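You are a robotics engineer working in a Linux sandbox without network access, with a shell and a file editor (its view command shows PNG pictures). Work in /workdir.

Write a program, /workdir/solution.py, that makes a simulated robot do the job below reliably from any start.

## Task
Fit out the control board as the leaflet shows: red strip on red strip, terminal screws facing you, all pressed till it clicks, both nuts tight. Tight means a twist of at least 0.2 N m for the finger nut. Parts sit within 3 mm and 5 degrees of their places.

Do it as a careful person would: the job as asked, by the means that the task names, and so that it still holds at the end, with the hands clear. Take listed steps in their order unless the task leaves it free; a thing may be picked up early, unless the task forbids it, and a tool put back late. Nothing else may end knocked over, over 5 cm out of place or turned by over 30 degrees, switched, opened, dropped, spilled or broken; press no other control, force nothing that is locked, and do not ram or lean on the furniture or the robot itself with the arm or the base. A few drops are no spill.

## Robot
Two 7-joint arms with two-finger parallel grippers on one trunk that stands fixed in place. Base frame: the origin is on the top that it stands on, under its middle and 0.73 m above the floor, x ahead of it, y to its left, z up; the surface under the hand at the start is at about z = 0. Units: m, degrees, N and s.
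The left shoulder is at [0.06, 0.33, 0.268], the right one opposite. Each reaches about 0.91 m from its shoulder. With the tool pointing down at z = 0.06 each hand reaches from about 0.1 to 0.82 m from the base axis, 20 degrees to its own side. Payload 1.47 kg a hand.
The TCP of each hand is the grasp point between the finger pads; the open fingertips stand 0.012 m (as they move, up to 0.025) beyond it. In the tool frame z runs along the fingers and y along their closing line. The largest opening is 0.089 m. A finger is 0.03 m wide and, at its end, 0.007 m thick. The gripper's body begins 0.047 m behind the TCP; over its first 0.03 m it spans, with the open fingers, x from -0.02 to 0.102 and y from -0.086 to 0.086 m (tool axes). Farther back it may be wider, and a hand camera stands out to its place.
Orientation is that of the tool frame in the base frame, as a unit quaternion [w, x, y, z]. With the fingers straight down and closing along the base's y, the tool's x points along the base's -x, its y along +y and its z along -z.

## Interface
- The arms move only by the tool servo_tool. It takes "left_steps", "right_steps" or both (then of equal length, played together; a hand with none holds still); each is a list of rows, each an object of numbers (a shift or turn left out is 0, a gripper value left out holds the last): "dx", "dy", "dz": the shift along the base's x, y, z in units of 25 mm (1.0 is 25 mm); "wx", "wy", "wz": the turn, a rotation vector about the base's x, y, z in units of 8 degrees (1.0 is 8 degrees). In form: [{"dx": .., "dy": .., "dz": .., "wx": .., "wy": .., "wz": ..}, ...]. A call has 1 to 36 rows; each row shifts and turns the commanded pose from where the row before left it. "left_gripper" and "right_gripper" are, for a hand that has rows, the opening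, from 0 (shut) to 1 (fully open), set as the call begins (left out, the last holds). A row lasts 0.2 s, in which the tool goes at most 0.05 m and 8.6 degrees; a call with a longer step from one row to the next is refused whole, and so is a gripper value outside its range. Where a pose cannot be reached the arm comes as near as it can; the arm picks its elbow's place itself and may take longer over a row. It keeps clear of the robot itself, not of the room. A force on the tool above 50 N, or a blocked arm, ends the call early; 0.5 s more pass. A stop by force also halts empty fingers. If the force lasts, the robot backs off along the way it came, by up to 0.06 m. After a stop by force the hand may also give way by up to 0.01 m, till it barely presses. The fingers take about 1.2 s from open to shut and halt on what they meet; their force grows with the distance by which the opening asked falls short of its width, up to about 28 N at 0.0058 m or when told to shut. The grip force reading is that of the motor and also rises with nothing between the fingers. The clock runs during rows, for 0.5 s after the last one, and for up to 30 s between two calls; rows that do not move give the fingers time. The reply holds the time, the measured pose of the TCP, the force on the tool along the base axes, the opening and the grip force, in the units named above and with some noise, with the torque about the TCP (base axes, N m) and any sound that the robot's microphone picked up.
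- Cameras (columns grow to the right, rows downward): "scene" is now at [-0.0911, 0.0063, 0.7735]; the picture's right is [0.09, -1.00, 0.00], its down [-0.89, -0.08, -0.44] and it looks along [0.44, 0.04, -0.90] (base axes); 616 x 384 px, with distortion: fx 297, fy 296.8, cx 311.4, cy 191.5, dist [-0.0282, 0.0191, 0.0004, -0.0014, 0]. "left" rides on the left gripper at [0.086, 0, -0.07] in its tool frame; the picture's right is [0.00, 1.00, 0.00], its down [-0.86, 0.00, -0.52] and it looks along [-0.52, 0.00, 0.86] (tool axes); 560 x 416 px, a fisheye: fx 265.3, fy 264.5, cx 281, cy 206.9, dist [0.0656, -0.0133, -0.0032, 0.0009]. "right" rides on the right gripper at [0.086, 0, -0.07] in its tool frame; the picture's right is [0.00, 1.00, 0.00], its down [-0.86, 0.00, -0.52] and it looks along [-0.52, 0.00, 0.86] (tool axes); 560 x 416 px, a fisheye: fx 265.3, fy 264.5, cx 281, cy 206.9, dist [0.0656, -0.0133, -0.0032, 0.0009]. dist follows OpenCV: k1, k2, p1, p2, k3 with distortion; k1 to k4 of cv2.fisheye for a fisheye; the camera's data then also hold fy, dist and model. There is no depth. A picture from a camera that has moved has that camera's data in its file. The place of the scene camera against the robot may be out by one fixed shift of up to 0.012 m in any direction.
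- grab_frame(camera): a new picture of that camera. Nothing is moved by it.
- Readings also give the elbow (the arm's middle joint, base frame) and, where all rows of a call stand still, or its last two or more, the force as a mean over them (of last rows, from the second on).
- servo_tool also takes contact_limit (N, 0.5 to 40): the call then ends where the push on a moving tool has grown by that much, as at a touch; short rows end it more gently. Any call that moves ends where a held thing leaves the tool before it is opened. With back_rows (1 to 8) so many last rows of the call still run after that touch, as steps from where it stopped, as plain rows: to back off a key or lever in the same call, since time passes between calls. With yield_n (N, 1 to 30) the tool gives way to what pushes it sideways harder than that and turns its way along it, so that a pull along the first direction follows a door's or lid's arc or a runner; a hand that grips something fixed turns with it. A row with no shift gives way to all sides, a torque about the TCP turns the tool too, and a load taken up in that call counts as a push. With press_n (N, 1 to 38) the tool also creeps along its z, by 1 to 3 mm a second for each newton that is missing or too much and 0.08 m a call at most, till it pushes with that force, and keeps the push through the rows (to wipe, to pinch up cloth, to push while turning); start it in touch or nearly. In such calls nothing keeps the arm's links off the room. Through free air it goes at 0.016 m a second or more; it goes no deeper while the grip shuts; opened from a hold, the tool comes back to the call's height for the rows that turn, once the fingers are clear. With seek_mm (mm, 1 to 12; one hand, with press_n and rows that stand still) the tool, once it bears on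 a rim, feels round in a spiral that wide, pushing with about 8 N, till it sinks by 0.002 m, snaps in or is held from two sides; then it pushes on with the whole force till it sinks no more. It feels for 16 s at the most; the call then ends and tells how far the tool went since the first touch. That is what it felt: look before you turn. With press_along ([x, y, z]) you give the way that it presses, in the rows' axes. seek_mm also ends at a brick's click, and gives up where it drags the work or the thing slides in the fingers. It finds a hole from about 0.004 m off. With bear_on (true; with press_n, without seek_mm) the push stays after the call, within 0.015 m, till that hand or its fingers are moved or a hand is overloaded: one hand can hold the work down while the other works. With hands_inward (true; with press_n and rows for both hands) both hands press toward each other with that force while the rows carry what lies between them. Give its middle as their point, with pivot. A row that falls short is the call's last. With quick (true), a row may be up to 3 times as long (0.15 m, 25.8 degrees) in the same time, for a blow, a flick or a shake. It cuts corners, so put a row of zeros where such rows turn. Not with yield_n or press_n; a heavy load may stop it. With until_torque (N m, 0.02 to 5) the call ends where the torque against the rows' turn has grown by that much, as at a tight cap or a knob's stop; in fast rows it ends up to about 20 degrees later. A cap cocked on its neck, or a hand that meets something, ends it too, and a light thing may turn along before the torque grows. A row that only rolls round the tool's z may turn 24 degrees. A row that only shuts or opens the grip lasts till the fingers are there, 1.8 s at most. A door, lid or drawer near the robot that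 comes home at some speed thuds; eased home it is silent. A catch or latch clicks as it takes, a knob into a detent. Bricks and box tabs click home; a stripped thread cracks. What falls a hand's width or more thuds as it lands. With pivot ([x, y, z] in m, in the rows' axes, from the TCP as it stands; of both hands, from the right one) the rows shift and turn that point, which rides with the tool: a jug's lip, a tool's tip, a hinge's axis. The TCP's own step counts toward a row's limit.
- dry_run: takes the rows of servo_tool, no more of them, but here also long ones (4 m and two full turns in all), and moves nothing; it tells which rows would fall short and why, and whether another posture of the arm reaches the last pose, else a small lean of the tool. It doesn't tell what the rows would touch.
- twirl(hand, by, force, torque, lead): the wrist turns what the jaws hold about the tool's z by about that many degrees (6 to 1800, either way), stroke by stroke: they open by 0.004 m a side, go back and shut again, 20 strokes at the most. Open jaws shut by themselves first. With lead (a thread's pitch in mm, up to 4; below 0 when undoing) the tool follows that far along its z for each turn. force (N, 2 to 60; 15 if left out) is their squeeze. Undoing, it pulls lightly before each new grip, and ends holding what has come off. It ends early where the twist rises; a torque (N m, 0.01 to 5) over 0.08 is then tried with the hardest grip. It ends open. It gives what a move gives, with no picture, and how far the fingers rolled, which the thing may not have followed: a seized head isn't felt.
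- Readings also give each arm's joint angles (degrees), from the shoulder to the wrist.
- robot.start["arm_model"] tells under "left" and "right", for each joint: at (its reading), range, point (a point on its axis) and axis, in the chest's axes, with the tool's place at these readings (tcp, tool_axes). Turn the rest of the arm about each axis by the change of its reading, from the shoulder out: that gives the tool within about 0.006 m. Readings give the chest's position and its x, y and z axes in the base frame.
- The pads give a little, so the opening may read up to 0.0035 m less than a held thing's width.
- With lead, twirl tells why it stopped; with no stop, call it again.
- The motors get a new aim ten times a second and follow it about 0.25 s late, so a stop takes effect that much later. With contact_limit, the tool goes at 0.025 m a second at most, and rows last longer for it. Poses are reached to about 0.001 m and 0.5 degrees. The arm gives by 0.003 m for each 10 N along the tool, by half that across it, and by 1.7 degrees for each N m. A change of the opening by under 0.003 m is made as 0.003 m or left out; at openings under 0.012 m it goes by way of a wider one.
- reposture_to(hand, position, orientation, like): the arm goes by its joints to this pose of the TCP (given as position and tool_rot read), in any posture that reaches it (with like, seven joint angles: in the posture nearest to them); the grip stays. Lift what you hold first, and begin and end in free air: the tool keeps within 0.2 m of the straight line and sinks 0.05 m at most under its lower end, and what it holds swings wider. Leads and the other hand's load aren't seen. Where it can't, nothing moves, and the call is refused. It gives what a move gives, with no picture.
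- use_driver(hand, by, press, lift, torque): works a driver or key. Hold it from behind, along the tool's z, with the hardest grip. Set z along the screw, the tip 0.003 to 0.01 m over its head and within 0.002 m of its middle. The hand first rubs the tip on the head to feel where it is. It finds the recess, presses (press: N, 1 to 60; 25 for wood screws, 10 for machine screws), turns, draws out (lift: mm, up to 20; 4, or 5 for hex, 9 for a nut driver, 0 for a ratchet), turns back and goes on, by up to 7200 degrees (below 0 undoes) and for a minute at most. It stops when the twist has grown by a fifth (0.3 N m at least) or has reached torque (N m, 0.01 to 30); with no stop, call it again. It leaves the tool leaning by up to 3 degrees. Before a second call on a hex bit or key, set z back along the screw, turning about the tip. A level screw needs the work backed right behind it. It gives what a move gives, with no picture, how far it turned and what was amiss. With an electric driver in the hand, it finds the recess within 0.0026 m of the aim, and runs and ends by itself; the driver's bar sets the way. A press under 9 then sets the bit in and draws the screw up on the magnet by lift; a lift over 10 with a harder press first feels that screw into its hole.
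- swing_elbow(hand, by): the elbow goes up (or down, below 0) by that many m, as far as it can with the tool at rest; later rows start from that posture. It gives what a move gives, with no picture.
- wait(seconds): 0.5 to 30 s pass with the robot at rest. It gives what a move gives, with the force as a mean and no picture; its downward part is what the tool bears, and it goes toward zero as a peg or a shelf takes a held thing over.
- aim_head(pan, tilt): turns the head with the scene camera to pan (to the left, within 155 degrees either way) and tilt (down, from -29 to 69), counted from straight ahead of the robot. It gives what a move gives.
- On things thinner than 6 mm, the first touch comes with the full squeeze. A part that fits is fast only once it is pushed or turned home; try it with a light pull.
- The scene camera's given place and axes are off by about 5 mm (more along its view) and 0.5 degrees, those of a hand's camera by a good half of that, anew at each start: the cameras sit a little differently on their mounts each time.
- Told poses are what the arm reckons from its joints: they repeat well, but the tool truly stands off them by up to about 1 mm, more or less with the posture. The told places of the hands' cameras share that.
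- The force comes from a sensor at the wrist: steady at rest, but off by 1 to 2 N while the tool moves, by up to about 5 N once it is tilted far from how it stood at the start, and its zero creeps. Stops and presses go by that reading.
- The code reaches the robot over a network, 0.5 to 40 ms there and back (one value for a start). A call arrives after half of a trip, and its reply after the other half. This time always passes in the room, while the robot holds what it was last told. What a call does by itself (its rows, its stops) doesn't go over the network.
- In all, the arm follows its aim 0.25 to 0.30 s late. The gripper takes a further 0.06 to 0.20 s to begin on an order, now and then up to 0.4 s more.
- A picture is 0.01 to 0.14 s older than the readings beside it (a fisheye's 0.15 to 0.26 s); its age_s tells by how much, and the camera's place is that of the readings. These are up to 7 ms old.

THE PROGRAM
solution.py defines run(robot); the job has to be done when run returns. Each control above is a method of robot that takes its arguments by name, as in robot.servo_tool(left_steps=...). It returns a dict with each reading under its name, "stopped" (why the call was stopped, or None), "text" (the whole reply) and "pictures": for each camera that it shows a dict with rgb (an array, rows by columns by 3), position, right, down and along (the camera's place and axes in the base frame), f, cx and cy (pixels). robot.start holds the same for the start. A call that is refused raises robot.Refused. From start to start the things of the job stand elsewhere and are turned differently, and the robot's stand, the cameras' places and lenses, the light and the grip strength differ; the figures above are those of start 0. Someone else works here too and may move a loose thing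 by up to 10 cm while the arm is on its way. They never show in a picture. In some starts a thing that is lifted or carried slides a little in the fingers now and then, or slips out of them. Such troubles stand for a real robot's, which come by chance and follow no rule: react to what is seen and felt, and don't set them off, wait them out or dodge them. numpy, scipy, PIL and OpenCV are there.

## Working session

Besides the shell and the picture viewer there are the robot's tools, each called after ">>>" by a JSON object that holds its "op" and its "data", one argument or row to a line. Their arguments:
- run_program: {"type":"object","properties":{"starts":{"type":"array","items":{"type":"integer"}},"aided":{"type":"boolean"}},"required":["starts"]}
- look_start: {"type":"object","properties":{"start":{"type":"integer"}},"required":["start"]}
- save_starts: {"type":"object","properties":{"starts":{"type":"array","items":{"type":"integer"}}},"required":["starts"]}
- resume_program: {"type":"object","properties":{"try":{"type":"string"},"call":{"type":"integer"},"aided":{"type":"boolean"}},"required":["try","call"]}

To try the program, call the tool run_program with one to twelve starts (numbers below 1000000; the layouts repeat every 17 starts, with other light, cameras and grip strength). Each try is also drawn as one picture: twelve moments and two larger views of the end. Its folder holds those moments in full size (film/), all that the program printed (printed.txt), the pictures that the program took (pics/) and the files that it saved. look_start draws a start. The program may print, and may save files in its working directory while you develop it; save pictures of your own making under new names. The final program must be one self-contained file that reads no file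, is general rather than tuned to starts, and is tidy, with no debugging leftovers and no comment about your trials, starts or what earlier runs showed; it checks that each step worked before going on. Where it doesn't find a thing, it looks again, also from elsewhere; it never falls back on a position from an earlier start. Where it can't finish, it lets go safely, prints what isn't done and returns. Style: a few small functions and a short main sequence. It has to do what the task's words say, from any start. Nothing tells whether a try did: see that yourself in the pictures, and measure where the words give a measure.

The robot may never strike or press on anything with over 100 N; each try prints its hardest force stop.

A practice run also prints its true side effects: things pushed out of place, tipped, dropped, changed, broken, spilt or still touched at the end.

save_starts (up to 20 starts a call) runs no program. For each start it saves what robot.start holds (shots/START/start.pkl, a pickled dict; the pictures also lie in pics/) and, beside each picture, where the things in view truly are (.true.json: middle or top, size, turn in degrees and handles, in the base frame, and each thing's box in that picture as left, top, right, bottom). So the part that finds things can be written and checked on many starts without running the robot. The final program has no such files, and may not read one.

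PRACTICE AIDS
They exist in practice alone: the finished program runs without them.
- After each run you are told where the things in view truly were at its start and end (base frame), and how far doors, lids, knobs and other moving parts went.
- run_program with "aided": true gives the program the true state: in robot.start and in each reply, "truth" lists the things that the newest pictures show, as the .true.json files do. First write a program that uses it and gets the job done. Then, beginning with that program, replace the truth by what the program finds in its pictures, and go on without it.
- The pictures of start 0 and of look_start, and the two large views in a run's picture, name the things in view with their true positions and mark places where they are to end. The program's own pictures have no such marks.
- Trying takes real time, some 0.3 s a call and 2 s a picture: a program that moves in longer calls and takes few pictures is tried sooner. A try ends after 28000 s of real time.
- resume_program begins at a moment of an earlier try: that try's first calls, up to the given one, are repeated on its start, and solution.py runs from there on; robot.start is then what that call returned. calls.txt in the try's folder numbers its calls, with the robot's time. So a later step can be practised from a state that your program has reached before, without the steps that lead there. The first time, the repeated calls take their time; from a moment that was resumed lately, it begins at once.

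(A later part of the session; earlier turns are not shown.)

```bash
cd /workdir/dev; cat src/c_view.py src/d_arm.py
```

```text
# ---------------------------------------------------------------- colours

WOOD = np.array([190.0, 150.0, 105.0])
PALETTE = {  # in a picture balanced on the wood: colour, least and most light, gloss, spread of the hue
    'wood': (WOOD, 0.3, 1.3, 0.25, 0.036),
    'blue': ((35, 80, 180), 0.15, 1.25, 0.6, 0.075),
    'gold': ((200, 135, 20), 0.2, 1.6, 0.25, 0.07),
    'yellow': ((235, 195, 25), 0.3, 1.3, 0.4, 0.06),
    'orange': ((215, 100, 20), 0.25, 1.25, 0.4, 0.06),
    'red': ((200, 35, 30), 0.12, 1.3, 0.7, 0.07),
    'green': ((62, 165, 78), 0.12, 1.3, 0.4, 0.085),
    'pcb': ((30, 80, 48), 0.3, 1.3, 0.9, 0.07),
    'purple': ((100, 65, 160), 0.25, 1.3, 0.6, 0.07),
    'black': ((45, 43, 41), 0.05, 1.9, 0, 0.07),
    'hole': ((24, 12, 8), 0.05, 2.5, 0, 0.2),
    'pin': ((170, 135, 55), 0.2, 1.8, 0.2, 0.09),
    'grey': ((188, 177, 162), 0.45, 1.2, 0, 0.04),
    'white': ((225, 215, 200), 0.65, 1.25, 0, 0.05),
    'metal': ((160, 153, 143), 0.3, 1.7, 0, 0.06),
}


@functools.lru_cache(maxsize=None)
def colour_table(material):
    """For every colour, in steps of four, how unlike the material it is (0 to 1)."""
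    colour, least, most, gloss, spread = PALETTE[material]

    def features(rgb):
        level = rgb.max(0) + 25
        return np.float32([(rgb[0] - rgb[1]) / level / spread, (rgb[1] - rgb[2]) / level / spread / 1.2,
                           np.log(level) / 0.2])

    colours = features(np.indices((64, 64, 64)).reshape(3, -1) * 4.0 + 2)
    apart = np.full(64 ** 3, np.inf, np.float32)
    for light, sheen in itertools.product(np.linspace(least ** 0.5, most ** 0.5, 8) ** 2, np.linspace(0, 1, 6)):
        pale = sheen * gloss * min(light, 1.1)
        shade = np.minimum(light * (np.array(colour) * (1 - pale) + max(*colour, 200) * pale), 255)
        apart = np.minimum(apart, ((colours - features(shade[:, None])) ** 2).sum(0) + 2 * sheen ** 2)
    return apart / (apart + 6)


def balance(rgb):
    """Channel gains that give the wood in a picture its usual colour."""
    pixels = rgb[::3, ::3].reshape(-1, 3).astype(float) + 1
    tone = np.log(pixels[:, :2] / pixels[:, 1:])
    usual = np.log(WOOD[:2] / WOOD[1:])
    for spread in (0.2, 0.12, 0.08):
        wooden = (norm(tone - usual, axis=1) < spread) & (pixels[:, 0] > 70)
        if wooden.sum() < 200:
            return np.ones(3)
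        usual = np.median(tone[wooden], 0)
    return WOOD / np.median(pixels[wooden], 0)


# ---------------------------------------------------------------- pictures and model fitting

PALM_ROW, LENS_CIRCLE, LENS_BLUR, EDGE_NOISE = 358, 290, 0.75, 12.0


class View:
    """A picture with its camera (x to the right, y down, z ahead) and the hand that carries it."""

    def __init__(self, picture, camera, tool=None, opening=0.0):
        self.rgb = (picture['rgb'] * balance(picture['rgb'])).astype(np.float32)
        self.camera, self.tool, self.opening = camera, tool, opening
        self.focal = np.array([picture['f'], picture['fy']])
        self.centre = np.array([picture['cx'], picture['cy']])
        self.fisheye, self.dist = picture['model'] == 'fisheye', picture['dist']
        self.framed, fingers = np.zeros((2, *self.rgb.shape[:2]), np.uint8)
        self.framed[2:PALM_ROW if self.fisheye else -2, 2:-2] = 1
        if self.fisheye:
            self.framed &= norm(np.dstack(np.indices(fingers.shape)[::-1]) - self.centre, axis=-1) < LENS_CIRCLE
            for solid in finger_shape(round(opening, 4)).solids:
                outline = self.pixels(carry(tool, solid.points(10 * MM)))
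                cv2.fillConvexPoly(fingers, cv2.convexHull(np.int32(outline + 0.5)), 1)
        self.clear = self.framed & ~grow(fingers, 7 if self.fisheye else 0)

    def pixels(self, points):
        x, y, z = np.moveaxis(carry(inv(self.camera), points), -1, 0)
        aside = np.hypot(x, y) + 1e-9
        ray = np.arctan2(aside, z) if self.fisheye else np.minimum(aside / np.maximum(z, 1e-6), 1.5)
        bent = ray * np.polyval([*self.dist[:4 if self.fisheye else 2][::-1], 1], ray * ray)
        return np.stack([x, y], -1) * (bent / aside)[..., None] * self.focal + self.centre

    def sample(self, points, past_fingers=True):
        """The colours at a grid of points, and where the picture holds them."""
        pixels = self.pixels(points).astype(np.float32)
        held = cv2.remap(self.clear if past_fingers else self.framed, pixels, None, cv2.INTER_NEAREST)
        return cv2.remap(self.rgb, pixels, None, cv2.INTER_CUBIC), held > 0


class Patch:
    """An undistorted square cut from a view round a point, seen square on to an axis or to the line of sight."""

    def __init__(self, view, point, radius, axis=None, pitch=0.0, past_fingers=True):
        self.view, self.point = view, np.asarray(point, float)
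        sight = self.point - view.camera[:3, 3]
        ahead = unit(sight) if axis is None else axis * np.sign(axis @ sight)
        right = unit(np.cross(np.cross(ahead, view.camera[:3, 0]), ahead))
        self.camera = pose(np.c_[right, np.cross(ahead, right), ahead], view.camera[:3, 3])
        self.size = int(2 * radius / max(pitch, norm(sight) / view.focal[0]))
        self.pitch = 2 * radius / self.size
        self.rgb, self.usable = view.sample(self.points(), past_fingers)
        self.shades = np.clip(self.rgb / 4, 0, 63).astype(np.int32) @ np.int32([64 * 64, 64, 1])

    def ticks(self, fine=1):
        """The slopes of the rays through the columns and through the rows."""
        steps = ((np.arange(self.size * fine) + 0.5) / fine - self.size / 2) * self.pitch
        x, y, z = carry(inv(self.camera), self.point)
        return np.float32((x + steps) / z), np.float32((y + steps) / z)

    def points(self):
        rays = np.dstack([*np.meshgrid(*self.ticks()), np.ones((self.size, self.size))])
        return carry(self.camera, rays * carry(inv(self.camera), self.point)[2])

    def unlike(self, material):
        return colour_table(material)[self.shades]

    def unexplained(self, items):
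        """How unlike each pixel is to the (shape, pose) pairs on the bare table."""
        return np.min([self.unlike(name) + ~grow(cover > 0, 2) * np.float32(0.2 if name == 'wood' else 1)
                       for name, cover in self.materials(items).items()], 0)

    def materials(self, items, fine=1):
        """For each material that (shape, pose) pairs would show, the share of each pixel that it covers."""
        names = np.array(['wood'] + [name for shape, _ in items for name in shape.materials])
        tints = self.render(items, fine)[0]
        return {name: cv2.resize(np.float32(names == name)[tints], (self.size,) * 2, interpolation=cv2.INTER_AREA)
                for name in set(names)}

    def render(self, items, fine=1):
        """The tint (0 for none) and the inverse depth that (shape, pose) pairs give each pixel."""
        columns, rows = self.ticks(fine)
        tints, nearness = np.zeros((len(rows),) * 2, np.int32), np.zeros((len(rows),) * 2, np.float32)
        first = 1
        for shape, placed in items:
            ahead = inv(self.camera) @ placed
            back = inv(ahead)
            for solid, tint in zip(shape.solids, shape.tints):
                corners = carry(ahead, solid.corners)
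                flat = corners[:, :2] / np.maximum(corners[:, 2:], 1e-4)
                (x0, y0), (x1, y1) = flat.min(0), flat.max(0)
                (left, right), (top, bottom) = columns.searchsorted((x0, x1)), rows.searchsorted((y0, y1))
                if left == right or top == bottom:
                    continue
                planes = solid.planes @ back
                front = planes[:, 3] > 0
                a, b, c = (planes[:, :3] / -(planes[:, 3:] + 1e-12)).T.astype(np.float32)[..., None, None]
                meet = (a * columns[left:right] + c) + b * rows[top:bottom, None]
                entries, window = meet[front], np.s_[top:bottom, left:right]
                entry = entries.min(0, initial=1e6)
                seen = (entry >= meet[~front].max(0)) & (entry > nearness[window]) & front.any()
                if seen.any():
                    nearness[window][seen] = entry[seen]
                    tints[window][seen] = first + tint[front][entries[:, seen].argmin(0)]
            first += len(shape.materials)
        return tints, nearness


def blur(image, sigma):
    return cv2.GaussianBlur(image, (0, 0), sigma).reshape(image.shape)


def grow(mask, pixels):
    return cv2.dilate(mask.astype(np.uint8), np.ones((2 * pixels + 1,) * 2, np.uint8)) > 0


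def compare(patch, scenes, sigma):
    """Least-squares terms for the edges of the first scene; each further scene is one step of a variable."""
    fine, size = (1 if sigma > 2 else 2 if patch.size > 130 else 3), patch.size

    def band(image, extra):
        soft = blur(image.astype(np.float32) * patch.usable[..., None], math.hypot(sigma, extra))
        return (soft - blur(soft, 2 + 2 * sigma)).reshape(size * size, -1)

    tints = [patch.render(scene, fine)[0] for scene in scenes]
    used, index = np.unique(tints[0], return_inverse=True)
    cell = np.arange(size * fine) // fine
    cover = np.bincount(((cell[:, None] * size + cell) * len(used) + index).ravel(), minlength=size * size * len(used))
    basis, seen = band(cover.reshape(size, size, -1) / fine ** 2, LENS_BLUR), band(patch.rgb, 0)
    clear = np.float32(~grow(~patch.usable, 2)).ravel()
    weight = clear
    for _ in range(2):
        solve = np.linalg.solve(basis.T @ (basis * weight[:, None]) + 0.01 * np.eye(len(used)), basis.T * weight)
        colours = solve @ seen
        error = seen - basis @ colours
        misfit = (error ** 2).sum(1) / EDGE_NOISE ** 2
        weight = clear / (1 + misfit)
    palette = np.tile(np.median(colours, 0), (max(t.max() for t in tints) + 1, 1)).astype(np.float32)
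    palette[used] = colours
    drawn = [band(cv2.resize(palette[t], (size, size), interpolation=cv2.INTER_AREA), LENS_BLUR) for t in tints]
    slopes = np.array([image - drawn[0] for image in drawn[1:]]).reshape(-1, size * size, 3)
    slopes = (slopes - basis @ (solve @ slopes)).reshape(-1, size * size * 3)
    weighted = slopes * np.repeat(weight, 3) / (EDGE_NOISE * 4 * sigma) ** 2
    gain = (clear * (np.log1p((seen ** 2).sum(1) / EDGE_NOISE ** 2) - np.log1p(misfit))).sum()
    return weighted @ slopes.T, weighted @ error.ravel(), gain


def fit(patches, scene, steps, leeway, sigmas):
    """Variables, starting from zero, at which scene(variables, view) matches the edges in the patches."""
    steps, values = np.asarray(steps, float), np.zeros(len(steps))
    for sigma in sigmas:
        for _ in range(5):
            steps = -steps
            moves = np.diag(steps * sigma)
            terms = [compare(patch, [scene(values + move, patch.view) for move in (0 * steps, *moves)], sigma)
                     for patch in patches]
            curvature, slope, gain = (sum(term) for term in zip(*terms))
            prior = moves / leeway
            update = 1.3 * np.linalg.solve(curvature + prior @ prior, slope - prior @ (values / leeway))
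            values = values + moves @ update
            if np.abs(update).max() < 0.4:
                break
    return values, gain


def refine(patches, items, pivot, leeway, sigmas=(2.1, 1.2, 0.7), fixed=()):
    """The motion that brings (shape, pose) pairs onto their edges; leeway (mm, degrees) is in the pivot's frame."""
    free = np.flatnonzero(leeway)
    step = min(patch.pitch for patch in patches) / MM * 0.7
    steps = np.repeat([step, math.degrees(step * MM / min(items[0][0].radius, patches[0].size * step * MM))], 3)

    def motion(values):
        return pivot @ nudge(np.bincount(free, values, 6)) @ inv(pivot)

    values, gain = fit(patches, lambda values, view: [(shape, motion(values) @ at) for shape, at in items] + list(fixed),
                       steps[free], np.array(leeway, float)[free], sigmas)
    return motion(values), gain


def search(patch, shape, poses, background=(), slide=0.0):
    """Slides each pose over the patch by colour. Gives (score, match, pose), the best first: the score is the area
    (mm2) that the shape explains better than the background, the match how well it and its surroundings look."""
    plain, room = patch.unexplained(background), patch.size // 4
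    costs = {name: patch.unlike(name) for name in set(shape.materials)}
    merits = {name: plain - cost for name, cost in costs.items()}
    costs['rim'] = 2 * np.maximum(plain - 0.4, 0)
    merits['rim'] = -costs['rim'] / 2
    costs, merits = ({name: np.pad(np.float32(image * patch.usable), room) for name, image in images.items()}
                     for images in (costs, merits))
    usable, found = np.pad(patch.usable, room), []
    for placed in poses:
        covers = patch.materials([(shape, placed)], 2)
        body = covers.pop('wood') < 1
        if not body.any():
            continue
        covers['rim'] = np.float32(grow(body, 1 + round(3 * MM / patch.pitch)) & ~grow(body, 1))
        left, top, width, height = cv2.boundingRect(np.uint8(covers['rim'] + body))
        covers = {name: cover[top:top + height, left:left + width] for name, cover in covers.items() if cover.any()}
        scores = sum(cv2.matchTemplate(merits[name], cover, cv2.TM_CCORR) for name, cover in covers.items())
        moves = (np.indices(scores.shape)[::-1].transpose(1, 2, 0) - [left + room, top + room]) * patch.pitch
        row, column = np.unravel_index(np.argmax(scores - 1e9 * (norm(moves, axis=-1) > slide + 1e-6)), scores.shape)
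        window = np.s_[row:row + height, column:column + width]
        area = sum((cover * usable[window]).sum() for name, cover in covers.items() if name != 'rim')
        wrong = sum((cover * costs[name][window]).sum() for name, cover in covers.items())
        found.append((scores[row, column] * (patch.pitch / MM) ** 2, (area - wrong) / (area + 1),
                      shift(*patch.camera[:3, :2] @ moves[row, column]) @ placed))
    return sorted(found, key=lambda entry: -entry[0])


# ---------------------------------------------------------------- what stands on the table

class Trouble(Exception):
    """A step didn't work out; the message says how."""


class Terrain:
    """Height maps of the known and of the strange things, and a map of where loose things lie, in cells of 1 mm."""
    CORNER, CELLS = np.array([-0.15, -0.85]), (1000, 1700)
    LOOSE_HEIGHT, TALLEST, SLOPE = 0.028, 0.29, 3.2

    def __init__(self):
        self.known, self.strange = np.zeros((2, *self.CELLS), np.float32)
        self.loose = np.zeros(self.CELLS, bool)
        self.set_strange(np.indices(self.CELLS)[0] * MM + self.CORNER[0] > 0.39)
        self.add(Shape([rod('grey', 104, 0, 125), box('black', 130, 60, 0, 125), box('black', 130, 56, 0, 800, -45)]
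                       + [rod('white', diameter, 0, height, 60, y) for y in (-330, 330)
                          for diameter, height in ((130, 14), (100, 360))]), pose())

    def cells(self, points):
        return tuple(np.clip(np.rint((points[..., axis] - self.CORNER[axis]) / MM).astype(int), 0, size - 1)
                     for axis, size in enumerate(self.CELLS))

    def layer(self, shape, placed):
        heights = np.zeros(self.CELLS, np.float32)
        for corners in sorted((carry(placed, solid.corners) for solid in shape.solids), key=lambda c: c[:, 2].max()):
            outline = cv2.convexHull(np.int32(self.cells(corners)[::-1]).T.copy())
            cv2.fillConvexPoly(heights, outline, float(corners[:, 2].max()))
        return heights

    def add(self, shape, placed):
        self.known = np.maximum(self.known, self.layer(shape, placed))
        self.update()

    def set_strange(self, covered):
        """Takes what covers these cells to rise from its front edge as steeply as a standing leaflet."""
        rows = np.arange(self.CELLS[0], dtype=np.float32)[:, None]
        behind = cv2.dilate(rows - np.maximum.accumulate(rows * ~covered), np.ones((1, 25), np.uint8)) * MM
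        self.strange = np.minimum(behind * self.SLOPE + 0.015, self.TALLEST) * covered
        self.update()

    def update(self):
        self.heights = np.maximum(self.known, self.strange)
        self.grown = {margin: cv2.dilate(self.heights, cv2.getStructuringElement(cv2.MORPH_ELLIPSE, (2 * margin + 1,) * 2))
                      for margin in (2, 9)}

    def clearance(self, points, margin=9):
        """The least height of the points over what stands within a margin (2 or 9 mm) of them."""
        return (points[..., 2] - self.grown[margin][self.cells(points)]).min(-1)

    def crowding(self, points):
        """How many of the points may be inside loose things."""
        return np.count_nonzero(self.loose[self.cells(points)] & (points[:, 2] < self.LOOSE_HEIGHT))


# ---------------------------------------------------------------- the arms

LINKS = [(0, 0, 0), (0, 0, 0.293), (0.0525, 0, 0), (-0.0775, 0, 0.3425), (0, 0, 0), (-0.076, 0, 0), (0, 0, 0.247)]
EASY_LOW, EASY_HIGH = np.array([-130, -75, -1, 50, -95, 15, -150]), np.array([130, 85, 1, 172, 95, 135, 150])


def awkwardness(joints):
    return (((2 * joints - EASY_LOW - EASY_HIGH) / (EASY_HIGH - EASY_LOW)) ** 4).sum()


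class Link:
    """The robot's controls, with the latest readings."""

    def __init__(self, robot):
        self.robot, self.readings = robot, robot.start

    def call(self, control, **arguments):
        try:
            self.readings = getattr(self.robot, control)(**arguments)
        except self.robot.Refused as refusal:
            raise Trouble(f'{control} was refused: {refusal}') from refusal
        return self.readings

    def picture(self, camera):
        picture = self.robot.grab_frame(camera=camera)['pictures'][camera]
        axes = Rotation.from_matrix(np.c_[picture['right'], picture['down'], picture['along']]).as_matrix()
        return picture, pose(axes, picture['position'])


class Arm:
    def __init__(self, link, side, terrain):
        self.link, self.side, self.terrain = link, side, terrain
        self.sign = 1 if side == 'right' else -1
        self.shoulder = np.array([0.06, -0.33 * self.sign, 0.268])
        self.home = pointing_down((0.27, -0.58 * self.sign, 0.33), -50 * self.sign)
        self.eye = CAMERA_MOUNT
        self.other = None
        self.load = None  # the kind of part in the fingers and its pose in the tool frame

    def reading(self, name):
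        return np.array(self.link.readings[f'{self.side}_{name}'], float)

    @property
    def tool(self):
        return pose(Rotation.from_quat(np.roll(self.reading('tool_rot'), -1)).as_matrix(), self.reading('position'))

    @property
    def opening(self):
        return float(self.reading('opening'))

    def look(self):
        picture, camera = self.link.picture(self.side)
        tool = pose((camera @ inv(CAMERA_MOUNT))[:3, :3], self.reading('position'))
        return View(picture, tool @ self.eye, tool, self.opening)

    # --- kinematics

    def chain(self, joints):
        """The tool's pose and the places of the joints."""
        frame, places = shift(*self.shoulder), []
        for number, (angle, link) in enumerate(zip(joints, LINKS)):
            frame = frame @ turn(Y if number % 2 else Z * self.sign, angle) @ shift(*link)
            places.append(frame[:3, 3])
        return frame @ HALF_TURN, places

    def posture(self, tool):
        """The elbow-up joint angles for a tool pose, or None where they would be awkward."""
        along = tool[:3, 2]
        wrist = tool[:3, 3] - 0.247 * along - self.shoulder
        upper, lower = math.hypot(0.293, 0.0525), math.hypot(0.3425, 0.0775)
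        forearm = unit(wrist)
        for _ in range(30):
            aside = unit(forearm - along * (forearm @ along))
            target = wrist - 0.076 * aside
            span = min(max(norm(target), 0.1), upper + lower - 0.005)
            swing = math.atan2(target[1], target[0])
            lift = (math.acos(target[2] / norm(target)) - math.atan2(0.0525, 0.293)
                    - math.acos((upper ** 2 + span ** 2 - lower ** 2) / (2 * upper * span)))
            bend = (math.pi + math.atan2(0.0525, 0.293) + math.atan2(0.0775, 0.3425)
                    - math.acos((upper ** 2 + lower ** 2 - span ** 2) / (2 * upper * lower)))
            before, slope = forearm, lift + bend
            forearm = np.array([math.sin(slope) * math.cos(swing), math.sin(slope) * math.sin(swing), math.cos(slope)])
            if norm(forearm - before) < 1e-3:
                break
        hinge, wrist_hinge = np.array([-math.sin(swing), math.cos(swing), 0]), np.cross(forearm, along)
        roll = math.atan2(np.cross(hinge, wrist_hinge) @ forearm, hinge @ wrist_hinge)
        spin = math.atan2(np.cross(aside, tool[:3, 0]) @ along, aside @ tool[:3, 0])
        joints = np.degrees([swing * self.sign, lift, 0, bend, roll * self.sign,
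                             math.acos(np.clip(forearm @ along, -1, 1)), spin * self.sign])
        reached = norm(forearm - before) < 1e-3 and span == norm(target)
        return joints if reached and (joints >= EASY_LOW).all() and (joints <= EASY_HIGH).all() else None

    def strain(self, tool):
        """How awkward it is to hold the palm and the links at a pose; infinite where that can't be done."""
        joints = self.posture(tool)
        if joints is None or self.terrain.clearance(self.bulk(joints)) < 0.004:
            return math.inf
        return awkwardness(joints)

    def effort(self, joints):
        """How awkward a posture is, and how far from the present one."""
        return awkwardness(joints) + min(np.abs(joints - self.reading('joint angles')).max() / 60, 1)

    def balls(self, joints):
        """Balls (x, y, z, radius) that enclose the links and the palm."""
        tool, places = self.chain(joints)
        line = [self.shoulder * [1, 1, 0.3], self.shoulder, places[2], places[3], places[5], carry(tool, -0.12 * Z)]
        links = np.vstack([np.linspace(a, b, 4, endpoint=False) for a, b in zip(line, line[1:])])
        palm = carry(tool, [(0, -0.035, -0.09), (0, 0.035, -0.09), (0.075, 0, -0.08), (0, 0, -0.03)])
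        return np.vstack([np.c_[links, np.repeat([0.06, 0.075, 0.065, 0.055, 0.05], 4)],
                          np.c_[palm, [0.05, 0.05, 0.04, 0.035]]])

    def bulk(self, joints):
        """Points on the palm, the wrist and the forearm."""
        balls = self.balls(joints)[10:20]
        shell = unit(np.array([step for step in itertools.product((-1, 0, 1), (-1, 0, 1), (-1, 0)) if any(step)], float))
        return np.vstack([carry(self.chain(joints)[0], PALM_POINTS),
                          (balls[:, None, :3] + balls[:, None, 3:] * shell).reshape(-1, 3)])

    def gap_to(self, joints, other_joints):
        mine, theirs = self.balls(joints), self.other.balls(other_joints)
        return (norm(mine[:, None, :3] - theirs[:, :3], axis=-1) - mine[:, 3:] - theirs[:, 3]).min()

    def can_pass(self, joints):
        """Whether the arm, with its fingers and load, stays well clear of everything in this posture."""
        tool = self.chain(joints)[0]
        points = carry(tool, finger_points(round(self.opening, 3))[::3])
        if self.load:
            kind, grip = self.load
            points = np.vstack([points, *(carry(tool @ grip, solid.points(8 * MM)) for solid in kind.shape.solids[:2])])
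        return (points[:, 2].min() > Terrain.LOOSE_HEIGHT + 0.005 and self.terrain.clearance(points) > 0.01
                and self.terrain.clearance(self.bulk(joints)) > 0.004
                and self.gap_to(joints, self.other.reading('joint angles')) > 0)

    # --- motion

    def servo(self, rows, opening=None, **options):
        if opening is not None:
            options[f'{self.side}_gripper'] = float(np.clip(opening / FULL_OPENING, 0, 1))
        return self.link.call('servo_tool', **{f'{self.side}_steps': rows}, **options)

    def rows_to(self, goal, step=0.03):
        move = goal[:3, 3] - self.tool[:3, 3]
        spin = self.tool[:3, :3] @ offset(self.tool, goal)[3:]
        count = min(math.ceil(max(norm(move) / step, norm(spin) / 7, 1)), 32)
        return [dict(zip(('dx', 'dy', 'dz', 'wx', 'wy', 'wz'), np.r_[move / 0.025, spin / 8] / count))] * count

    def glide(self, goal, settle=2, step=0.03, **options):
        """A straight move through free air."""
        stopped = self.servo(self.rows_to(goal, step) + [{}] * settle, **options)['stopped']
        error = offset(self.tool, goal)
        if stopped or norm(error[:3]) > 5 or norm(error[3:]) > 4:
            raise Trouble(f'the {self.side} hand fell short: {stopped or "out of reach"}')

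    def settle_at(self, goal, within=0.15):
        """A short straight move, repeated until it is exact (mm)."""
        for _ in range(4):
            self.glide(goal)
            error = offset(self.tool, goal)
            if norm(error[:3]) < within and norm(error[3:]) < within:
                break

    def feel_to(self, goal, limit=4.0, step=0.004):
        """A slow straight move that ends at a touch; tells how far (m) it stayed short."""
        self.servo(self.rows_to(goal, step), contact_limit=limit)
        return norm(self.tool[:3, 3] - goal[:3, 3])

    def set_opening(self, opening):
        self.servo([{}], opening)

    def route(self, start, joints, goal):
        """The lowest clear way: straight up, across by the joints, straight down. Gives the two corners."""
        for rise in (0, 0.015, 0.03, 0.05, 0.08, 0.12, 0.18, 0.25, 0.32):
            level = min(start[2, 3], goal[2, 3]) + rise
            up, over = (shift(z=max(level - end[2, 3], 0)) @ end for end in (start, goal))
            first, last = joints if level <= start[2, 3] else self.posture(up), self.posture(over)
            if first is not None and last is not None and all(
                    map(self.can_pass, np.linspace(first, last, 2 + int(np.abs(last - first).max() / 4)))):
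                return up, over
        return None

    def travel(self, goal, settle=2):
        """Goes to a pose in free air, round whatever is in the way."""
        way = self.route(self.tool, self.reading('joint angles'), goal)
        if way is None:
            stop = pointing_down(self.shoulder + (0.27, 0, 0.06), 0)
            if not (self.route(self.tool, self.reading('joint angles'), stop) and self.route(stop, self.posture(stop), goal)):
                raise Trouble(f'the {self.side} hand finds no clear way')
            self.travel(stop, settle=0)
            return self.travel(goal, settle)
        up, over = way
        if up[2, 3] > self.tool[2, 3] + MM:
            self.glide(up, settle=0)
        joints = self.posture(over)
        if np.abs(joints - self.reading('joint angles')).max() > 12:
            reply = self.link.call('reposture_to', hand=self.side, position=over[:3, 3].tolist(), like=joints.tolist(),
                                   orientation=np.roll(Rotation.from_matrix(over[:3, :3]).as_quat(), 1).tolist())
            if reply['stopped']:
                raise Trouble(f'the {self.side} hand was stopped: {reply["stopped"]}')
        elif over[2, 3] > goal[2, 3] + MM:
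            self.glide(over, settle=0)
        if settle or norm(offset(self.tool, goal)) > 3:
            self.glide(goal, settle)

    def park(self):
        if norm(offset(self.tool, self.home)) > 10:
            self.travel(self.home, settle=0)
```

```bash
cd /workdir/dev; cat src/e_bench.py src/g_plan.py; cat lib.py hook.py x1.py t_m.py mk.sh
```

```text
# ---------------------------------------------------------------- getting to know the table

SURVEY = [(0.30, -0.10, 10, 28), (0.33, -0.40, 0, 18), (0.22, -0.09, 115, 15), (0.24, -0.52, -110, 15),
          (0.33, -0.22, -75, 10)]  # x, y, camera side and pitch of the right hand; the left one mirrors them


class Bench:
    """The two arms and what is known of the table."""

    def __init__(self, robot):
        self.link, self.terrain = Link(robot), Terrain()
        self.arms = left, right = [Arm(self.link, side, self.terrain) for side in ('left', 'right')]
        left.other, right.other = right, left
        self.board = None
        self.fixed = []  # (shape, pose) of the board, the tray and what has been fitted
        self.views = []

    def fix(self, shape, placed):
        self.fixed.append((shape, placed))
        self.terrain.add(shape, placed)

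    def scene_view(self):
        return View(*self.link.picture('scene'))


def unfold(bench):
    """Lifts both hands over everything on the table and parks them at the sides."""
    for arm in bench.arms:
        x, y, z = arm.tool[:3, 3]
        arm.glide(shift(z=max(0.34 - z, 0)) @ arm.tool, settle=0)
    for arm in sorted(bench.arms, key=lambda arm: arm.sign * arm.tool[1, 3]):
        arm.travel(arm.home, settle=0)


def spot_board(bench):
    for pan, tilt in ((0, 60), (12, 50), (-12, 50)):
        bench.link.call('aim_head', pan=pan, tilt=tilt)
        view = bench.scene_view()
        middle = np.array([0.32, 0, 0.01])
        _, match, placed = search(Patch(view, middle, 0.36, Z, 0.003), BOARD,
                                      [shift(*middle[:2]) @ turn(Z, yaw) for yaw in range(-32, 33, 8)], slide=0.3)[0]
        if match > 0.4:
            return refine([Patch(view, placed[:3, 3], 0.15)], [(BOARD, placed)], placed, (20, 20, 0, 0, 0, 10))[0] @ placed
    raise Trouble('the board is nowhere to be seen')


def survey(bench):
    """Pictures of the whole table from above."""
    views = []
    for arm in bench.arms:
        arm.other.park()
        for x, y, side, pitch in SURVEY:
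            arm.travel(pointing_down((x, y * arm.sign, 0.25), side * arm.sign, pitch))
            views.append(arm.look())
    return views


def board_views(bench, arm):
    """Pictures of the board from all round."""
    arm.other.park()
    views = []
    for side in np.array([120, 60, 0, -60, -120]) * arm.sign + bearing(bench.board[:3, 3] - arm.shoulder):
        for height in (0.11, 0.15, 0.2):
            goal = pointing_down(bench.board[:3, 3] + height * Z, side) @ shift(-0.05)
            if arm.strain(goal) < math.inf:
                arm.travel(goal, settle=3)
                views.append(arm.look())
                break
    return views


def calibrate(views, board):
    """The hand camera's true place on the tool, and the board's pose, from pictures of the board."""
    spotted = [search(Patch(view, board[:3, 3], 0.14, Z, 0.0015), BOARD, [board], slide=0.03)[0][2] for view in views]
    board = pose(board[:3, :3], np.median(spotted, 0)[:3, 3])

    def placed(values):
        return board @ nudge([values[0], values[1], 0, 0, 0, values[2]])

    def scene(values, view):
        return [(BOARD, view.tool @ inv(nudge(values[3:])) @ inv(view.tool) @ placed(values))]

    values, _ = fit([Patch(view, carry(board, 0.015 * Z), 0.115, pitch=0.0009) for view in views], scene,
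                    (0.5, 0.5, 0.4, 0.5, 0.5, 0.8, 0.3, 0.3, 0.3), np.array([10, 10, 5, 3, 3, 3, 1, 1, 1]),
                    (2.1, 1.2, 0.7))
    return nudge(values[3:]) @ CAMERA_MOUNT, placed(values)


def overview(view):
    """The table as one picture shows it, seen from above, without what is only glimpsed at a low angle."""
    x, y, height = view.camera[:3, 3]
    patch = Patch(view, (x, y, 0.004), 1.5 * height, Z, max(height / 170, MM))
    patch.usable &= norm(patch.points()[..., :2] - (x, y), axis=-1) < 1.6 * height
    return patch


def least_over(terrain, patches, images):
    """For each cell of the terrain, the least value that any of the patches has there (2 where none sees it)."""
    least = np.full(terrain.CELLS, 2, np.float32)
    for patch, image in zip(patches, images):
        corners = (patch.points()[(0, 0, -1), (0, -1, 0), :2] - terrain.CORNER)[:, ::-1] / MM
        warp = cv2.getAffineTransform(np.float32([(0, 0), (1, 0), (0, 1)]) * (patch.size - 1), np.float32(corners))
        least = np.minimum(least, cv2.warpAffine(np.where(patch.usable, image, np.float32(2)), warp,
                                                 terrain.CELLS[::-1], flags=cv2.INTER_NEAREST, borderValue=2))
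    return least


def map_strange(bench):
    """Enters whatever is large and not wood, such as the leaflets, in the terrain."""
    terrain, patches = bench.terrain, [overview(view) for view in bench.views]
    evidence = [blur(patch.unlike('wood') - np.minimum(np.minimum(patch.unlike('metal'), patch.unlike('black')), 0.5), 2)
                for patch in patches]
    covered = (least_over(terrain, patches, evidence) > 0) & ~grow(terrain.known > 0, 6)
    covered[:terrain.cells(0.2 * X)[0]] = False
    covered = ~grow(~grow(covered, 2), 2)
    terrain.set_strange(covered & grow(~grow(~covered, 30), 38))


def map_loose(bench, views, besides=()):
    """Notes where the pictures show loose things, other than the given (shape, pose) pairs."""
    patches = [overview(view) for view in views]
    least = least_over(bench.terrain, patches, [blur(patch.unexplained([*bench.fixed, *besides]), 1) for patch in patches])
    bench.terrain.loose = np.where(least < 2, grow((least > 0.4) & (least < 2), 1), bench.terrain.loose)


def patches_at(views, point, radius, count, axis=None, pitch=0.0):
    """Patches round a point from the nearest few of the views that show it whole."""
    views = sorted(views, key=lambda view: norm((view.camera[:3, 3] - point) * (1.6, 1.6, 1)))
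    shown = (view for view in views if view.sample(point + np.mgrid[-1:2, -1:2, :1].T[0] * radius / 3)[1].all())
    return [Patch(view, point, radius, axis, pitch) for view in itertools.islice(shown, count)]


def find_tray(bench):
    near = carry(bench.board, (0, -0.2, 0))
    patches = patches_at(bench.views, near, 0.2, 3, Z, 0.002)
    poses = [pose(bench.board[:3, :3], near) @ turn(Z, yaw) for yaw in range(-30, 31, 6)]
    _, match, placed = max((search(patch, TRAY, poses, bench.fixed, 0.12)[0] for patch in patches), key=lambda e: e[0])
    if match > 0.5:
        patches = patches_at(bench.views, placed[:3, 3], 0.09, 3)
        bench.fix(TRAY, refine(patches, [(TRAY, placed)], placed, (10, 10, 0, 0, 0, 10))[0] @ placed)


# ---------------------------------------------------------------- finding the parts

def poses_at(bench, kind, point, rests, step):
    """The ways in which a part may lie round a point."""
    ground = np.median(bench.terrain.known[bench.terrain.cells(point + np.mgrid[-2:3, -2:3, :1].T * 0.005)])
    return [shift(*point[:2], ground) @ kind.resting(rest, yaw) for rest in rests
            for yaw in range(0, 360 // (len(kind.twins) if rest[2, 2] ** 2 > 0.99 else 1), step)]


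def glimpses(bench, kind, views):
    """Points at which the part's colour stands out, the plainest first."""
    found = []
    for patch in map(overview, views):
        merit = np.maximum(patch.unexplained(bench.fixed) - patch.unlike(kind.colour), 0) * patch.usable
        merit = blur(merit, min(kind.shape.radius, 0.06) / 3.5 / patch.pitch)
        peaks = (merit == cv2.dilate(merit, np.ones((9, 9), np.uint8))) & (merit > 0.08)
        found += zip(merit[peaks], patch.points()[peaks])
    points = []
    for _, point in sorted(found, key=lambda entry: -entry[0]):
        in_reach = 0 < point[0] < 0.66 and abs(point[1]) < 0.62
        if in_reach and bench.terrain.heights[bench.terrain.cells(point)] < 0.04 and all(
                norm(point - other) > kind.shape.radius * 0.9 for other in points):
            points.append(point)
    return points


def candidates(bench, kind, views, rests):
    """Likely poses of a part, with their scores, the best first."""
    found, radius = [], kind.shape.radius
    for point in glimpses(bench, kind, views)[:25]:
        poses = poses_at(bench, kind, point, rests, 10 if kind is BRIDGE else 30)
        results = [search(patch, kind.shape, poses, bench.fixed, radius * 0.7)[0]
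                   for patch in patches_at(views, point, radius * 1.7 + 0.008, 2, Z, radius / 16)]
        if results:
            found.append((*np.mean([result[:2] for result in results], 0), results[0][2]))
    return sorted(found, key=lambda entry: -entry[1])


# ---------------------------------------------------------------- choosing how to take hold

SKIM, STANDOFF = 0.8 * MM, 0.035  # the fingertips' height over the ground at a grasp; the length of an approach


@dataclass
class Hold:
    """A way to take a part: to fit it at once, to pass it to the other hand, or just to move it."""
    purpose: str
    tool: np.ndarray
    width: float
    opening: float
    cost: float


def swept(tool, width, opening):
    """Points that the fingers' ends pass on their way in and as they shut."""
    wide, shut = (points[points[:, 2] > -0.02] for points in map(finger_points, np.round([opening, width], 3)))
    return carry(tool, np.vstack([shut, wide, wide[wide[:, 2] > 0.015] - 0.012 * Z]))


def top_holds(terrain, part):
    if part.pose[2, 2] > 0.95:
        upright = shift(*part.pose[:3, 3]) @ turn(Z, bearing(part.pose[:, 0]))
        for twin, (grip, width), slack in itertools.product(part.kind.twins, part.kind.grips, (0.012, 0.006)):
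            tool = upright @ twin @ inv(grip)
            if terrain.clearance(swept(tool, width, width + slack), 2) > 0:
                yield Hold('fit', tool, width, width + slack, 0.006 / slack + grip[2, 3] * 100)


def side_holds(terrain, part):
    """Holds as deep as the ground allows, with the hand leaning either way round the fingers' closing line."""
    kind = part.kind
    head = (max(height for _, height in kind.holds) - 1.2) * MM
    twins = kind.twins[:(len(kind.twins) + 1) // 2] if abs(part.pose[2, 2]) > 0.9 else [UPRIGHT]
    for placed, axis in itertools.product([part.pose @ twin for twin in twins], range(3)):
        span = kind.points[:, axis]
        if abs(placed[2, axis]) > 0.35 or np.ptp(span) > 0.06:
            continue
        faces = [carry(placed, kind.points[np.abs(span - end) < 0.6 * MM]) for end in (span.min(), span.max())]
        for side, pitch in itertools.product((90, -90), (0, 12, -12, 25, -25, 40, -40)):
            level = pointing_down(part.middle, bearing(placed[:, axis]) + side)
            holds = {}
            for slack in (0.012, 0.006):
                width = np.ptp(span)
                tool = level @ turn(Y, pitch) @ shift(z=-fingertip(width))
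                moves = np.arange(-24, 24.1, 0.75)[:, None] * MM * level[:3, 0]
                fingers = swept(tool, width, width + slack)
                lifts = SKIM - terrain.clearance(fingers[fingers[:, 2] < 0.045] + moves[:, None], 2)
                moves = (moves[:, None] + (lifts[:, None] + np.arange(12) * MM)[..., None] * Z).reshape(-1, 3)
                area = np.min([pad_area(carry(inv(tool), face), moves @ tool[:3, :3], width) for face in faces], 0)
                edge = carry(inv(placed) @ tool, [(x, 0, fingertip(width) - back) for x in (-0.015, 0.015)
                                                  for back in (0, 0.027)])[:, 2].max() + moves @ placed[:3, 2]
                cost = (30 / (area + 0.1) + 0.02 * norm(moves, axis=1) / MM + 0.006 / slack + abs(pitch) / 40
                        + np.tile(np.arange(12), len(lifts)) * 0.1 + 4 * (axis == 2))
                for purpose, costs in (('move', cost), ('pass', np.where((edge < head) & (axis < 2), cost, np.inf))):
                    best = costs.argmin()
                    if area[best] > 7 and costs[best] < np.inf:
                        yield Hold(purpose, shift(*moves[best]) @ tool, width, width + slack, costs[best])


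def pad_area(face, moves, width):
    """How many points of a face (tool frame) the pad covers after each of some moves of the tool."""
    face = np.unique(np.round(face[:, ::2] / MM), axis=0) * MM
    return ((np.abs(face[:, 0] - moves[:, :1]) < 0.015) & (face[:, 1] - moves[:, 2:] < fingertip(width))).sum(1)


def seatings(arm, kind, grip, seat):
    """The poses of the seat, turned as the part allows, at which the arm can fit it, the easiest first."""
    options = [(arm.strain(seat @ twin @ inv(grip)), seat @ twin) for twin in kind.twins]
    return sorted((option for option in options if option[0] < math.inf), key=lambda option: option[0])


def receiving_grips(taker, kind, given, width, seat):
    """The grips in which a hand can take a part from the other one and then fit it, with their costs."""
    found = []
    for grip, own_width in kind.grips:
        places = seatings(taker, kind, grip, seat)
        if places and not hands_clash(inv(given), round(width + 0.01, 3), inv(grip), round(own_width + 0.008, 3)):
            found.append((places[0][0] + 2 * abs(grip[1, :3] @ given[1, :3]) + 2 * (grip[1, 1] ** 2 > 0.5) * (kind is TERMINAL), grip, own_width))
    return sorted(found, key=lambda entry: entry[0])


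def hold_options(bench, part, seat):
    """Yields (arm, hold) for the ways to take a part that lead on, the best first."""
    terrain, options = bench.terrain, []
    for hold in itertools.chain(top_holds(terrain, part), side_holds(terrain, part)):
        for arm in bench.arms:
            joints = arm.posture(hold.tool)
            if joints is not None:
                cost = (hold.cost + {'fit': 0, 'pass': 6, 'move': 12}[hold.purpose] + arm.effort(joints)
                        + min(terrain.crowding(swept(hold.tool, hold.width, hold.opening)) / 30, 8))
                options.append((cost, arm, hold))
    for _, arm, hold in sorted(options, key=lambda option: option[0]):
        grip = inv(hold.tool) @ part.pose
        if arm.strain(hold.tool) + arm.strain(hold.tool @ shift(z=-STANDOFF)) < math.inf and (
                seatings(arm, part.kind, grip, seat) if hold.purpose == 'fit' else
                receiving_grips(arm.other, part.kind, grip, hold.width, seat) if hold.purpose == 'pass' else True):
            yield arm, hold
import pickle,time,glob,os,sys,json
for _f in sorted(glob.glob('/workdir/dev/src/*.py')): exec(compile(open(_f).read(),_f,'exec'))
np.set_printoptions(precision=3,suppress=True,linewidth=200); cv2.setNumThreads(1)
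class FakeRobot:
    Refused=Exception
    def __init__(s,start): s.start=start
def fake(s=0):
    link=Link(FakeRobot(pickle.load(open(f'/workdir/shots/{s}/start.pkl','rb')))); t=Terrain(); L,R=Arm(link,'left',t),Arm(link,'right',t); L.other,R.other=R,L; return L,R
def overlay(P,items,scale=4,edges=True):
    im=np.clip(cv2.resize(P.rgb*(.5+.5*P.usable[...,None]).astype(np.float32),None,fx=scale,fy=scale,interpolation=cv2.INTER_CUBIC),0,255); im=(255*(im/255)**.8).astype(np.uint8)[:,:,::-1].copy()
    if edges and items:
        t=P.render(items,scale)[0]; e=(t!=np.roll(t,1,0))|(t!=np.roll(t,1,1)); im[e]=(im[e]*.35+np.array([255,255,0])*.65)
    return im
def label(im,t,size=None):
    if size: im=cv2.resize(im,(size,size),interpolation=cv2.INTER_AREA if im.shape[0]>size else cv2.INTER_LINEAR)
    for i,l in enumerate(t.split('\n')):
        cv2.putText(im,l,(3,14+15*i),0,.45,(0,0,0),3); cv2.putText(im,l,(3,14+15*i),0,.45,(255,255,255),1)
    return im
def tile(ims,out,cols,size=None):
    size=size or max(i.shape[0] for i in ims); ims=[cv2.resize(i,(size,size),interpolation=cv2.INTER_AREA if i.shape[0]>size else cv2.INTER_LINEAR) for i in ims]
    while len(ims)%cols: ims.append(ims[0]*0)
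    cv2.imwrite('/workdir/v/'+out,np.vstack([np.hstack(ims[i:i+cols]) for i in range(0,len(ims),cols)]))
def readlog(run,start="*"):
    f=open(glob.glob(f'/workdir/runs/{run:03d}_start{start}/log.pkl')[0],'rb'); out=[]
    while True:
        try: out.append(pickle.load(f))
        except Exception: return out
        e=out[-1]
        if e['name']=='grab_frame' and 'refused' not in e['reply']: e['reply']={**last,**e['reply']}
        elif e['name']!='note' and 'time_s' in e['reply']: last=e['reply']
def toview(e,eye=None):
    cam=e['args']['camera']; p=dict(e['reply']['pictures'][cam]); p['rgb']=cv2.imdecode(p['rgb'],1); r=e['reply']
    camera=pose(Rotation.from_matrix(np.c_[p['right'],p['down'],p['along']]).as_matrix(),p['position'])
    if cam=='scene': v=View(p,camera)
    else:
        tool=pose((camera@inv(CAMERA_MOUNT))[:3,:3],r[cam+'_position']); v=View(p,tool@(CAMERA_MOUNT if eye is None else eye[cam]),tool,r[cam+'_opening'])
    v.side=cam; v.truth=r.get('truth'); v.raw=p['rgb']; v.read=r; v.tag=e['tag']; return v
def frames(log,tag=None): return [e for e in log if e['name']=='grab_frame' and (tag is None or e['tag']==tag)]
def calib(run,st):
    f=f'/workdir/v/cal_{run}_{st}.pkl'
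    if os.path.exists(f): return pickle.load(open(f,'rb'))
    log=readlog(run,st); board=[e for e in log if e['name']=='note' and e['what']=='board'][0]['data']['pose']; eye={}
    for sd in ('right','left'):
        V=[toview(e) for e in frames(log,'cal') if e['args']['camera']==sd]; t=time.time()
        eye[sd],board=calibrate(V,board); print(st,sd,offset(pose(),eye[sd]@inv(CAMERA_MOUNT)),board[:2,3]*1000,round(bearing(board[:,0]),2),round(time.time()-t))
    pickle.dump((eye,board),open(f,'wb')); return eye,board
NAMES={'blue motor driver':BLUE_DRIVER,'gold motor driver':GOLD_DRIVER,'radio module':RADIO,'ten amp fuse':FUSES[0],'fifteen amp fuse':FUSES[1],'twenty amp fuse':FUSES[2],'terminal block':TERMINAL,'bridge pillar':PILLAR,'fan bridge':BRIDGE,'finger nut':NUT}
RUNS=[(8,3),(8,5),(8,12)]+[(9,s) for s in (1,2,4,7,9,10,13,14,15)]
def offline(run,st,mapit=True):
    eye,board=calib(run,st); log=readlog(run,st); b=Bench(FakeRobot(log[0]['reply'])); b.board=board; b.fix(BOARD,board); b.log=log; b.eye=eye
    for a in b.arms:
        a.eye=eye[a.side]; j=a.posture(a.home); r=b.link.readings; r[a.side+'_joint angles']=j; r[a.side+'_position']=a.home[:3,3]; r[a.side+'_tool_rot']=np.roll(Rotation.from_matrix(a.home[:3,:3]).as_quat(),1)
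    b.views=[toview(e,eye) for e in frames(log,'survey')]
    b.truth={}
    for v in b.views:
        for t in v.truth or []: b.truth[t['name'],tuple(t['centre'])]=t
    b.truth=list(b.truth.values())
    if mapit: find_tray(b); map_strange(b); map_loose(b,b.views)
    return b
def truepose(t):
    kind=NAMES[t['name']]; y=t['yaw']
    r,a={BLUE_DRIVER:(0,90),GOLD_DRIVER:(0,90),RADIO:(0,90),BRIDGE:(0,90),TERMINAL:(0,90)}.get(kind,(0,-90))
    pl=kind.resting(kind.rests[r],y+a); return shift(*(np.array(t['centre'])-carry(pl,kind.shape.middle))*[1,1,0],.004*(t['centre'][2]-carry(pl,kind.shape.middle)[2]>.003))@pl
def seat_of(b,kind):
    x,y,z={BLUE_DRIVER:(34,42,12.3),GOLD_DRIVER:(34,-70,12.3),RADIO:(-6,-42,12.3),TERMINAL:(-40,-42,10.5),PILLAR:(34,96,14.4),BRIDGE:(34,0,40.4),NUT:(34,-96,44.2)}.get(kind,(-36,46,12.4))
    return b.board@shift(x*MM,y*MM,z*MM)


# ======== development hook (not part of the final program)
import pickle as _pk, time as _tm
np.set_printoptions(precision=4, suppress=True, linewidth=200)
class Recorder:
    def __init__(self, robot):
        self.r, self.Refused, self.start = robot, robot.Refused, robot.start
        self.f = open('log.pkl', 'wb'); self.t0 = _tm.time(); self.truth = robot.start.get('truth'); self.tag = ''; self.things = {}
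        self.put('start', {}, robot.start)
    def put(self, name, args, reply):
        import sys
        fr = sys._getframe(2); stack = []
        while fr and len(stack) < 9:
            stack.append(fr.f_code.co_name); fr = fr.f_back
        reply = dict(reply)
        reply['pictures'] = {k: {**p, 'rgb': cv2.imencode('.png', np.asarray(p['rgb']))[1]} for k, p in (reply.get('pictures') or {}).items()}
        _pk.dump(dict(name=name, args=args, reply=reply, real=_tm.time() - self.t0, cpu=_tm.process_time(), stack=stack, tag=self.tag), self.f); self.f.flush()
    def note(self, what, **data):
        _pk.dump(dict(name='note', what=what, data=data, tag=self.tag), self.f); self.f.flush()
    def __getattr__(self, name):
        def call(**args):
            try: reply = getattr(self.r, name)(**args)
            except self.Refused as e:
                self.put(name, args, dict(refused=str(e))); raise
            if reply.get('truth') is not None:
                self.truth = reply['truth']
                for t in self.truth: self.things[t['name'], tuple(np.round(np.array(t['centre'][:2]) / .02))] = t
            self.put(name, args, reply); return reply
        return call
def run(robot):
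    robot = Recorder(robot); b = Bench(robot)
    unfold(b); b.board = spot_board(b)
    robot.tag = 'survey'; b.views = survey(b)
    b.terrain.set_strange(np.indices(Terrain.CELLS)[0] * MM - .15 > b.board[0, 3] + .16)
    robot.note('board', pose=b.board)
    for arm in b.arms[::-1]:
        robot.tag = 'cal'; v = board_views(b, arm); arm.eye, b.board = calibrate(v, b.board)
        robot.note('eye', side=arm.side, eye=arm.eye, board=b.board)
        arm.set_opening(0); out = []
        for x, y, z in ((-35, -97.5, RAIL_TOP), (34, 14, SOCKET_TOP), (34, 96, STUD_TOP)):
            g = b.board @ pointing_down(np.array([x, y, z]) * MM + fingertip(0) * Z, 0)
            arm.travel(shift(z=.04) @ g, settle=0); arm.glide(shift(z=.004) @ g); arm.feel_to(shift(z=-.003) @ g, 2, .001); arm.servo([{}] * 3)
            out.append(round((arm.tool[2, 3] - g[2, 3]) / MM + .3 * arm.reading('mean force')[2], 1)); arm.glide(shift(z=.05) @ g, settle=0)
        print(arm.side, out); arm.set_opening(.09)
    b.terrain.add(BOARD, b.board)
    T = [t for t in robot.things.values() if any(w in t['name'] for w in ('driver', 'fuse', 'radio', 'terminal', 'bridge', 'finger nut'))]
    for arm in b.arms:
        arm.other.park()
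        for t in sorted([t for t in T if (t['centre'][1] > 0) == (arm.side == 'left')], key=lambda t: t['centre'][1]):
            c = np.array(t['centre']); best = []
            for d, side, pitch in itertools.product((.06, .09, .13, .2), range(0, 360, 30), (0, 20, -20)):
                g = pointing_down(c, side, pitch) @ shift(-.035, 0, -d)
                s = arm.strain(g)
                if s < math.inf and arm.can_pass(arm.posture(g)): best.append((s + d * 30 + np.abs(arm.posture(g) - arm.reading('joint angles')).max() / 150, g))
                if best and side == 330 and pitch == -20: break
            robot.tag = 'close'
            try:
                arm.travel(min(best, key=lambda e: e[0])[1]); robot.note('target', t=t); arm.look()
            except (Trouble, ValueError) as e: print(t['name'], c, e)
    print('end', b.link.readings['time_s'], round(_tm.time() - robot.t0), round(_tm.process_time()))
from lib import *
k=int(sys.argv[1]); H=pickle.load(open(f'/workdir/v/hyp{k}.pkl','rb')); K={x.name:x for x in KINDS}
for run,st in RUNS[k::2]:
    b=offline(run,st); out=[]; t0=time.time()
    parts=[Part(K[x['true']],max([g for g in x['G'] if g['kind']==x['true']],key=lambda g:g['s2']+.1*g['g'])['pose']) for x in H if x['st']==st]
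    parts+=[Part(BRIDGE,truepose(t)) for t in b.truth if t['name']=='fan bridge']
    for p in parts:
        keep=b.terrain.loose.copy(); b.terrain.loose&=~grow(b.terrain.layer(*p.item)>0,4)
        o=next(hold_options(b,p,seat_of(b,p.kind)),None); b.terrain.loose=keep
        if o is None: out.append(f'{p.kind.name} {p.middle} NONE')
        else:
            a,h=o; pitch=round(math.degrees(math.asin(h.tool[2,0])))
            out.append(f'{p.kind.name[:4]} {a.side[0]} {h.purpose[0]} {pitch} {h.cost:.1f}'+(f' {p.middle[:2]}' if h.purpose=='move' else ''))
    print(st,round(time.time()-t0),' | '.join(out),flush=True)
#!/bin/bash
# usage: mk.sh [extra dev files]
cd /workdir/dev; cat src/*.py "$@" > ../solution.py
```

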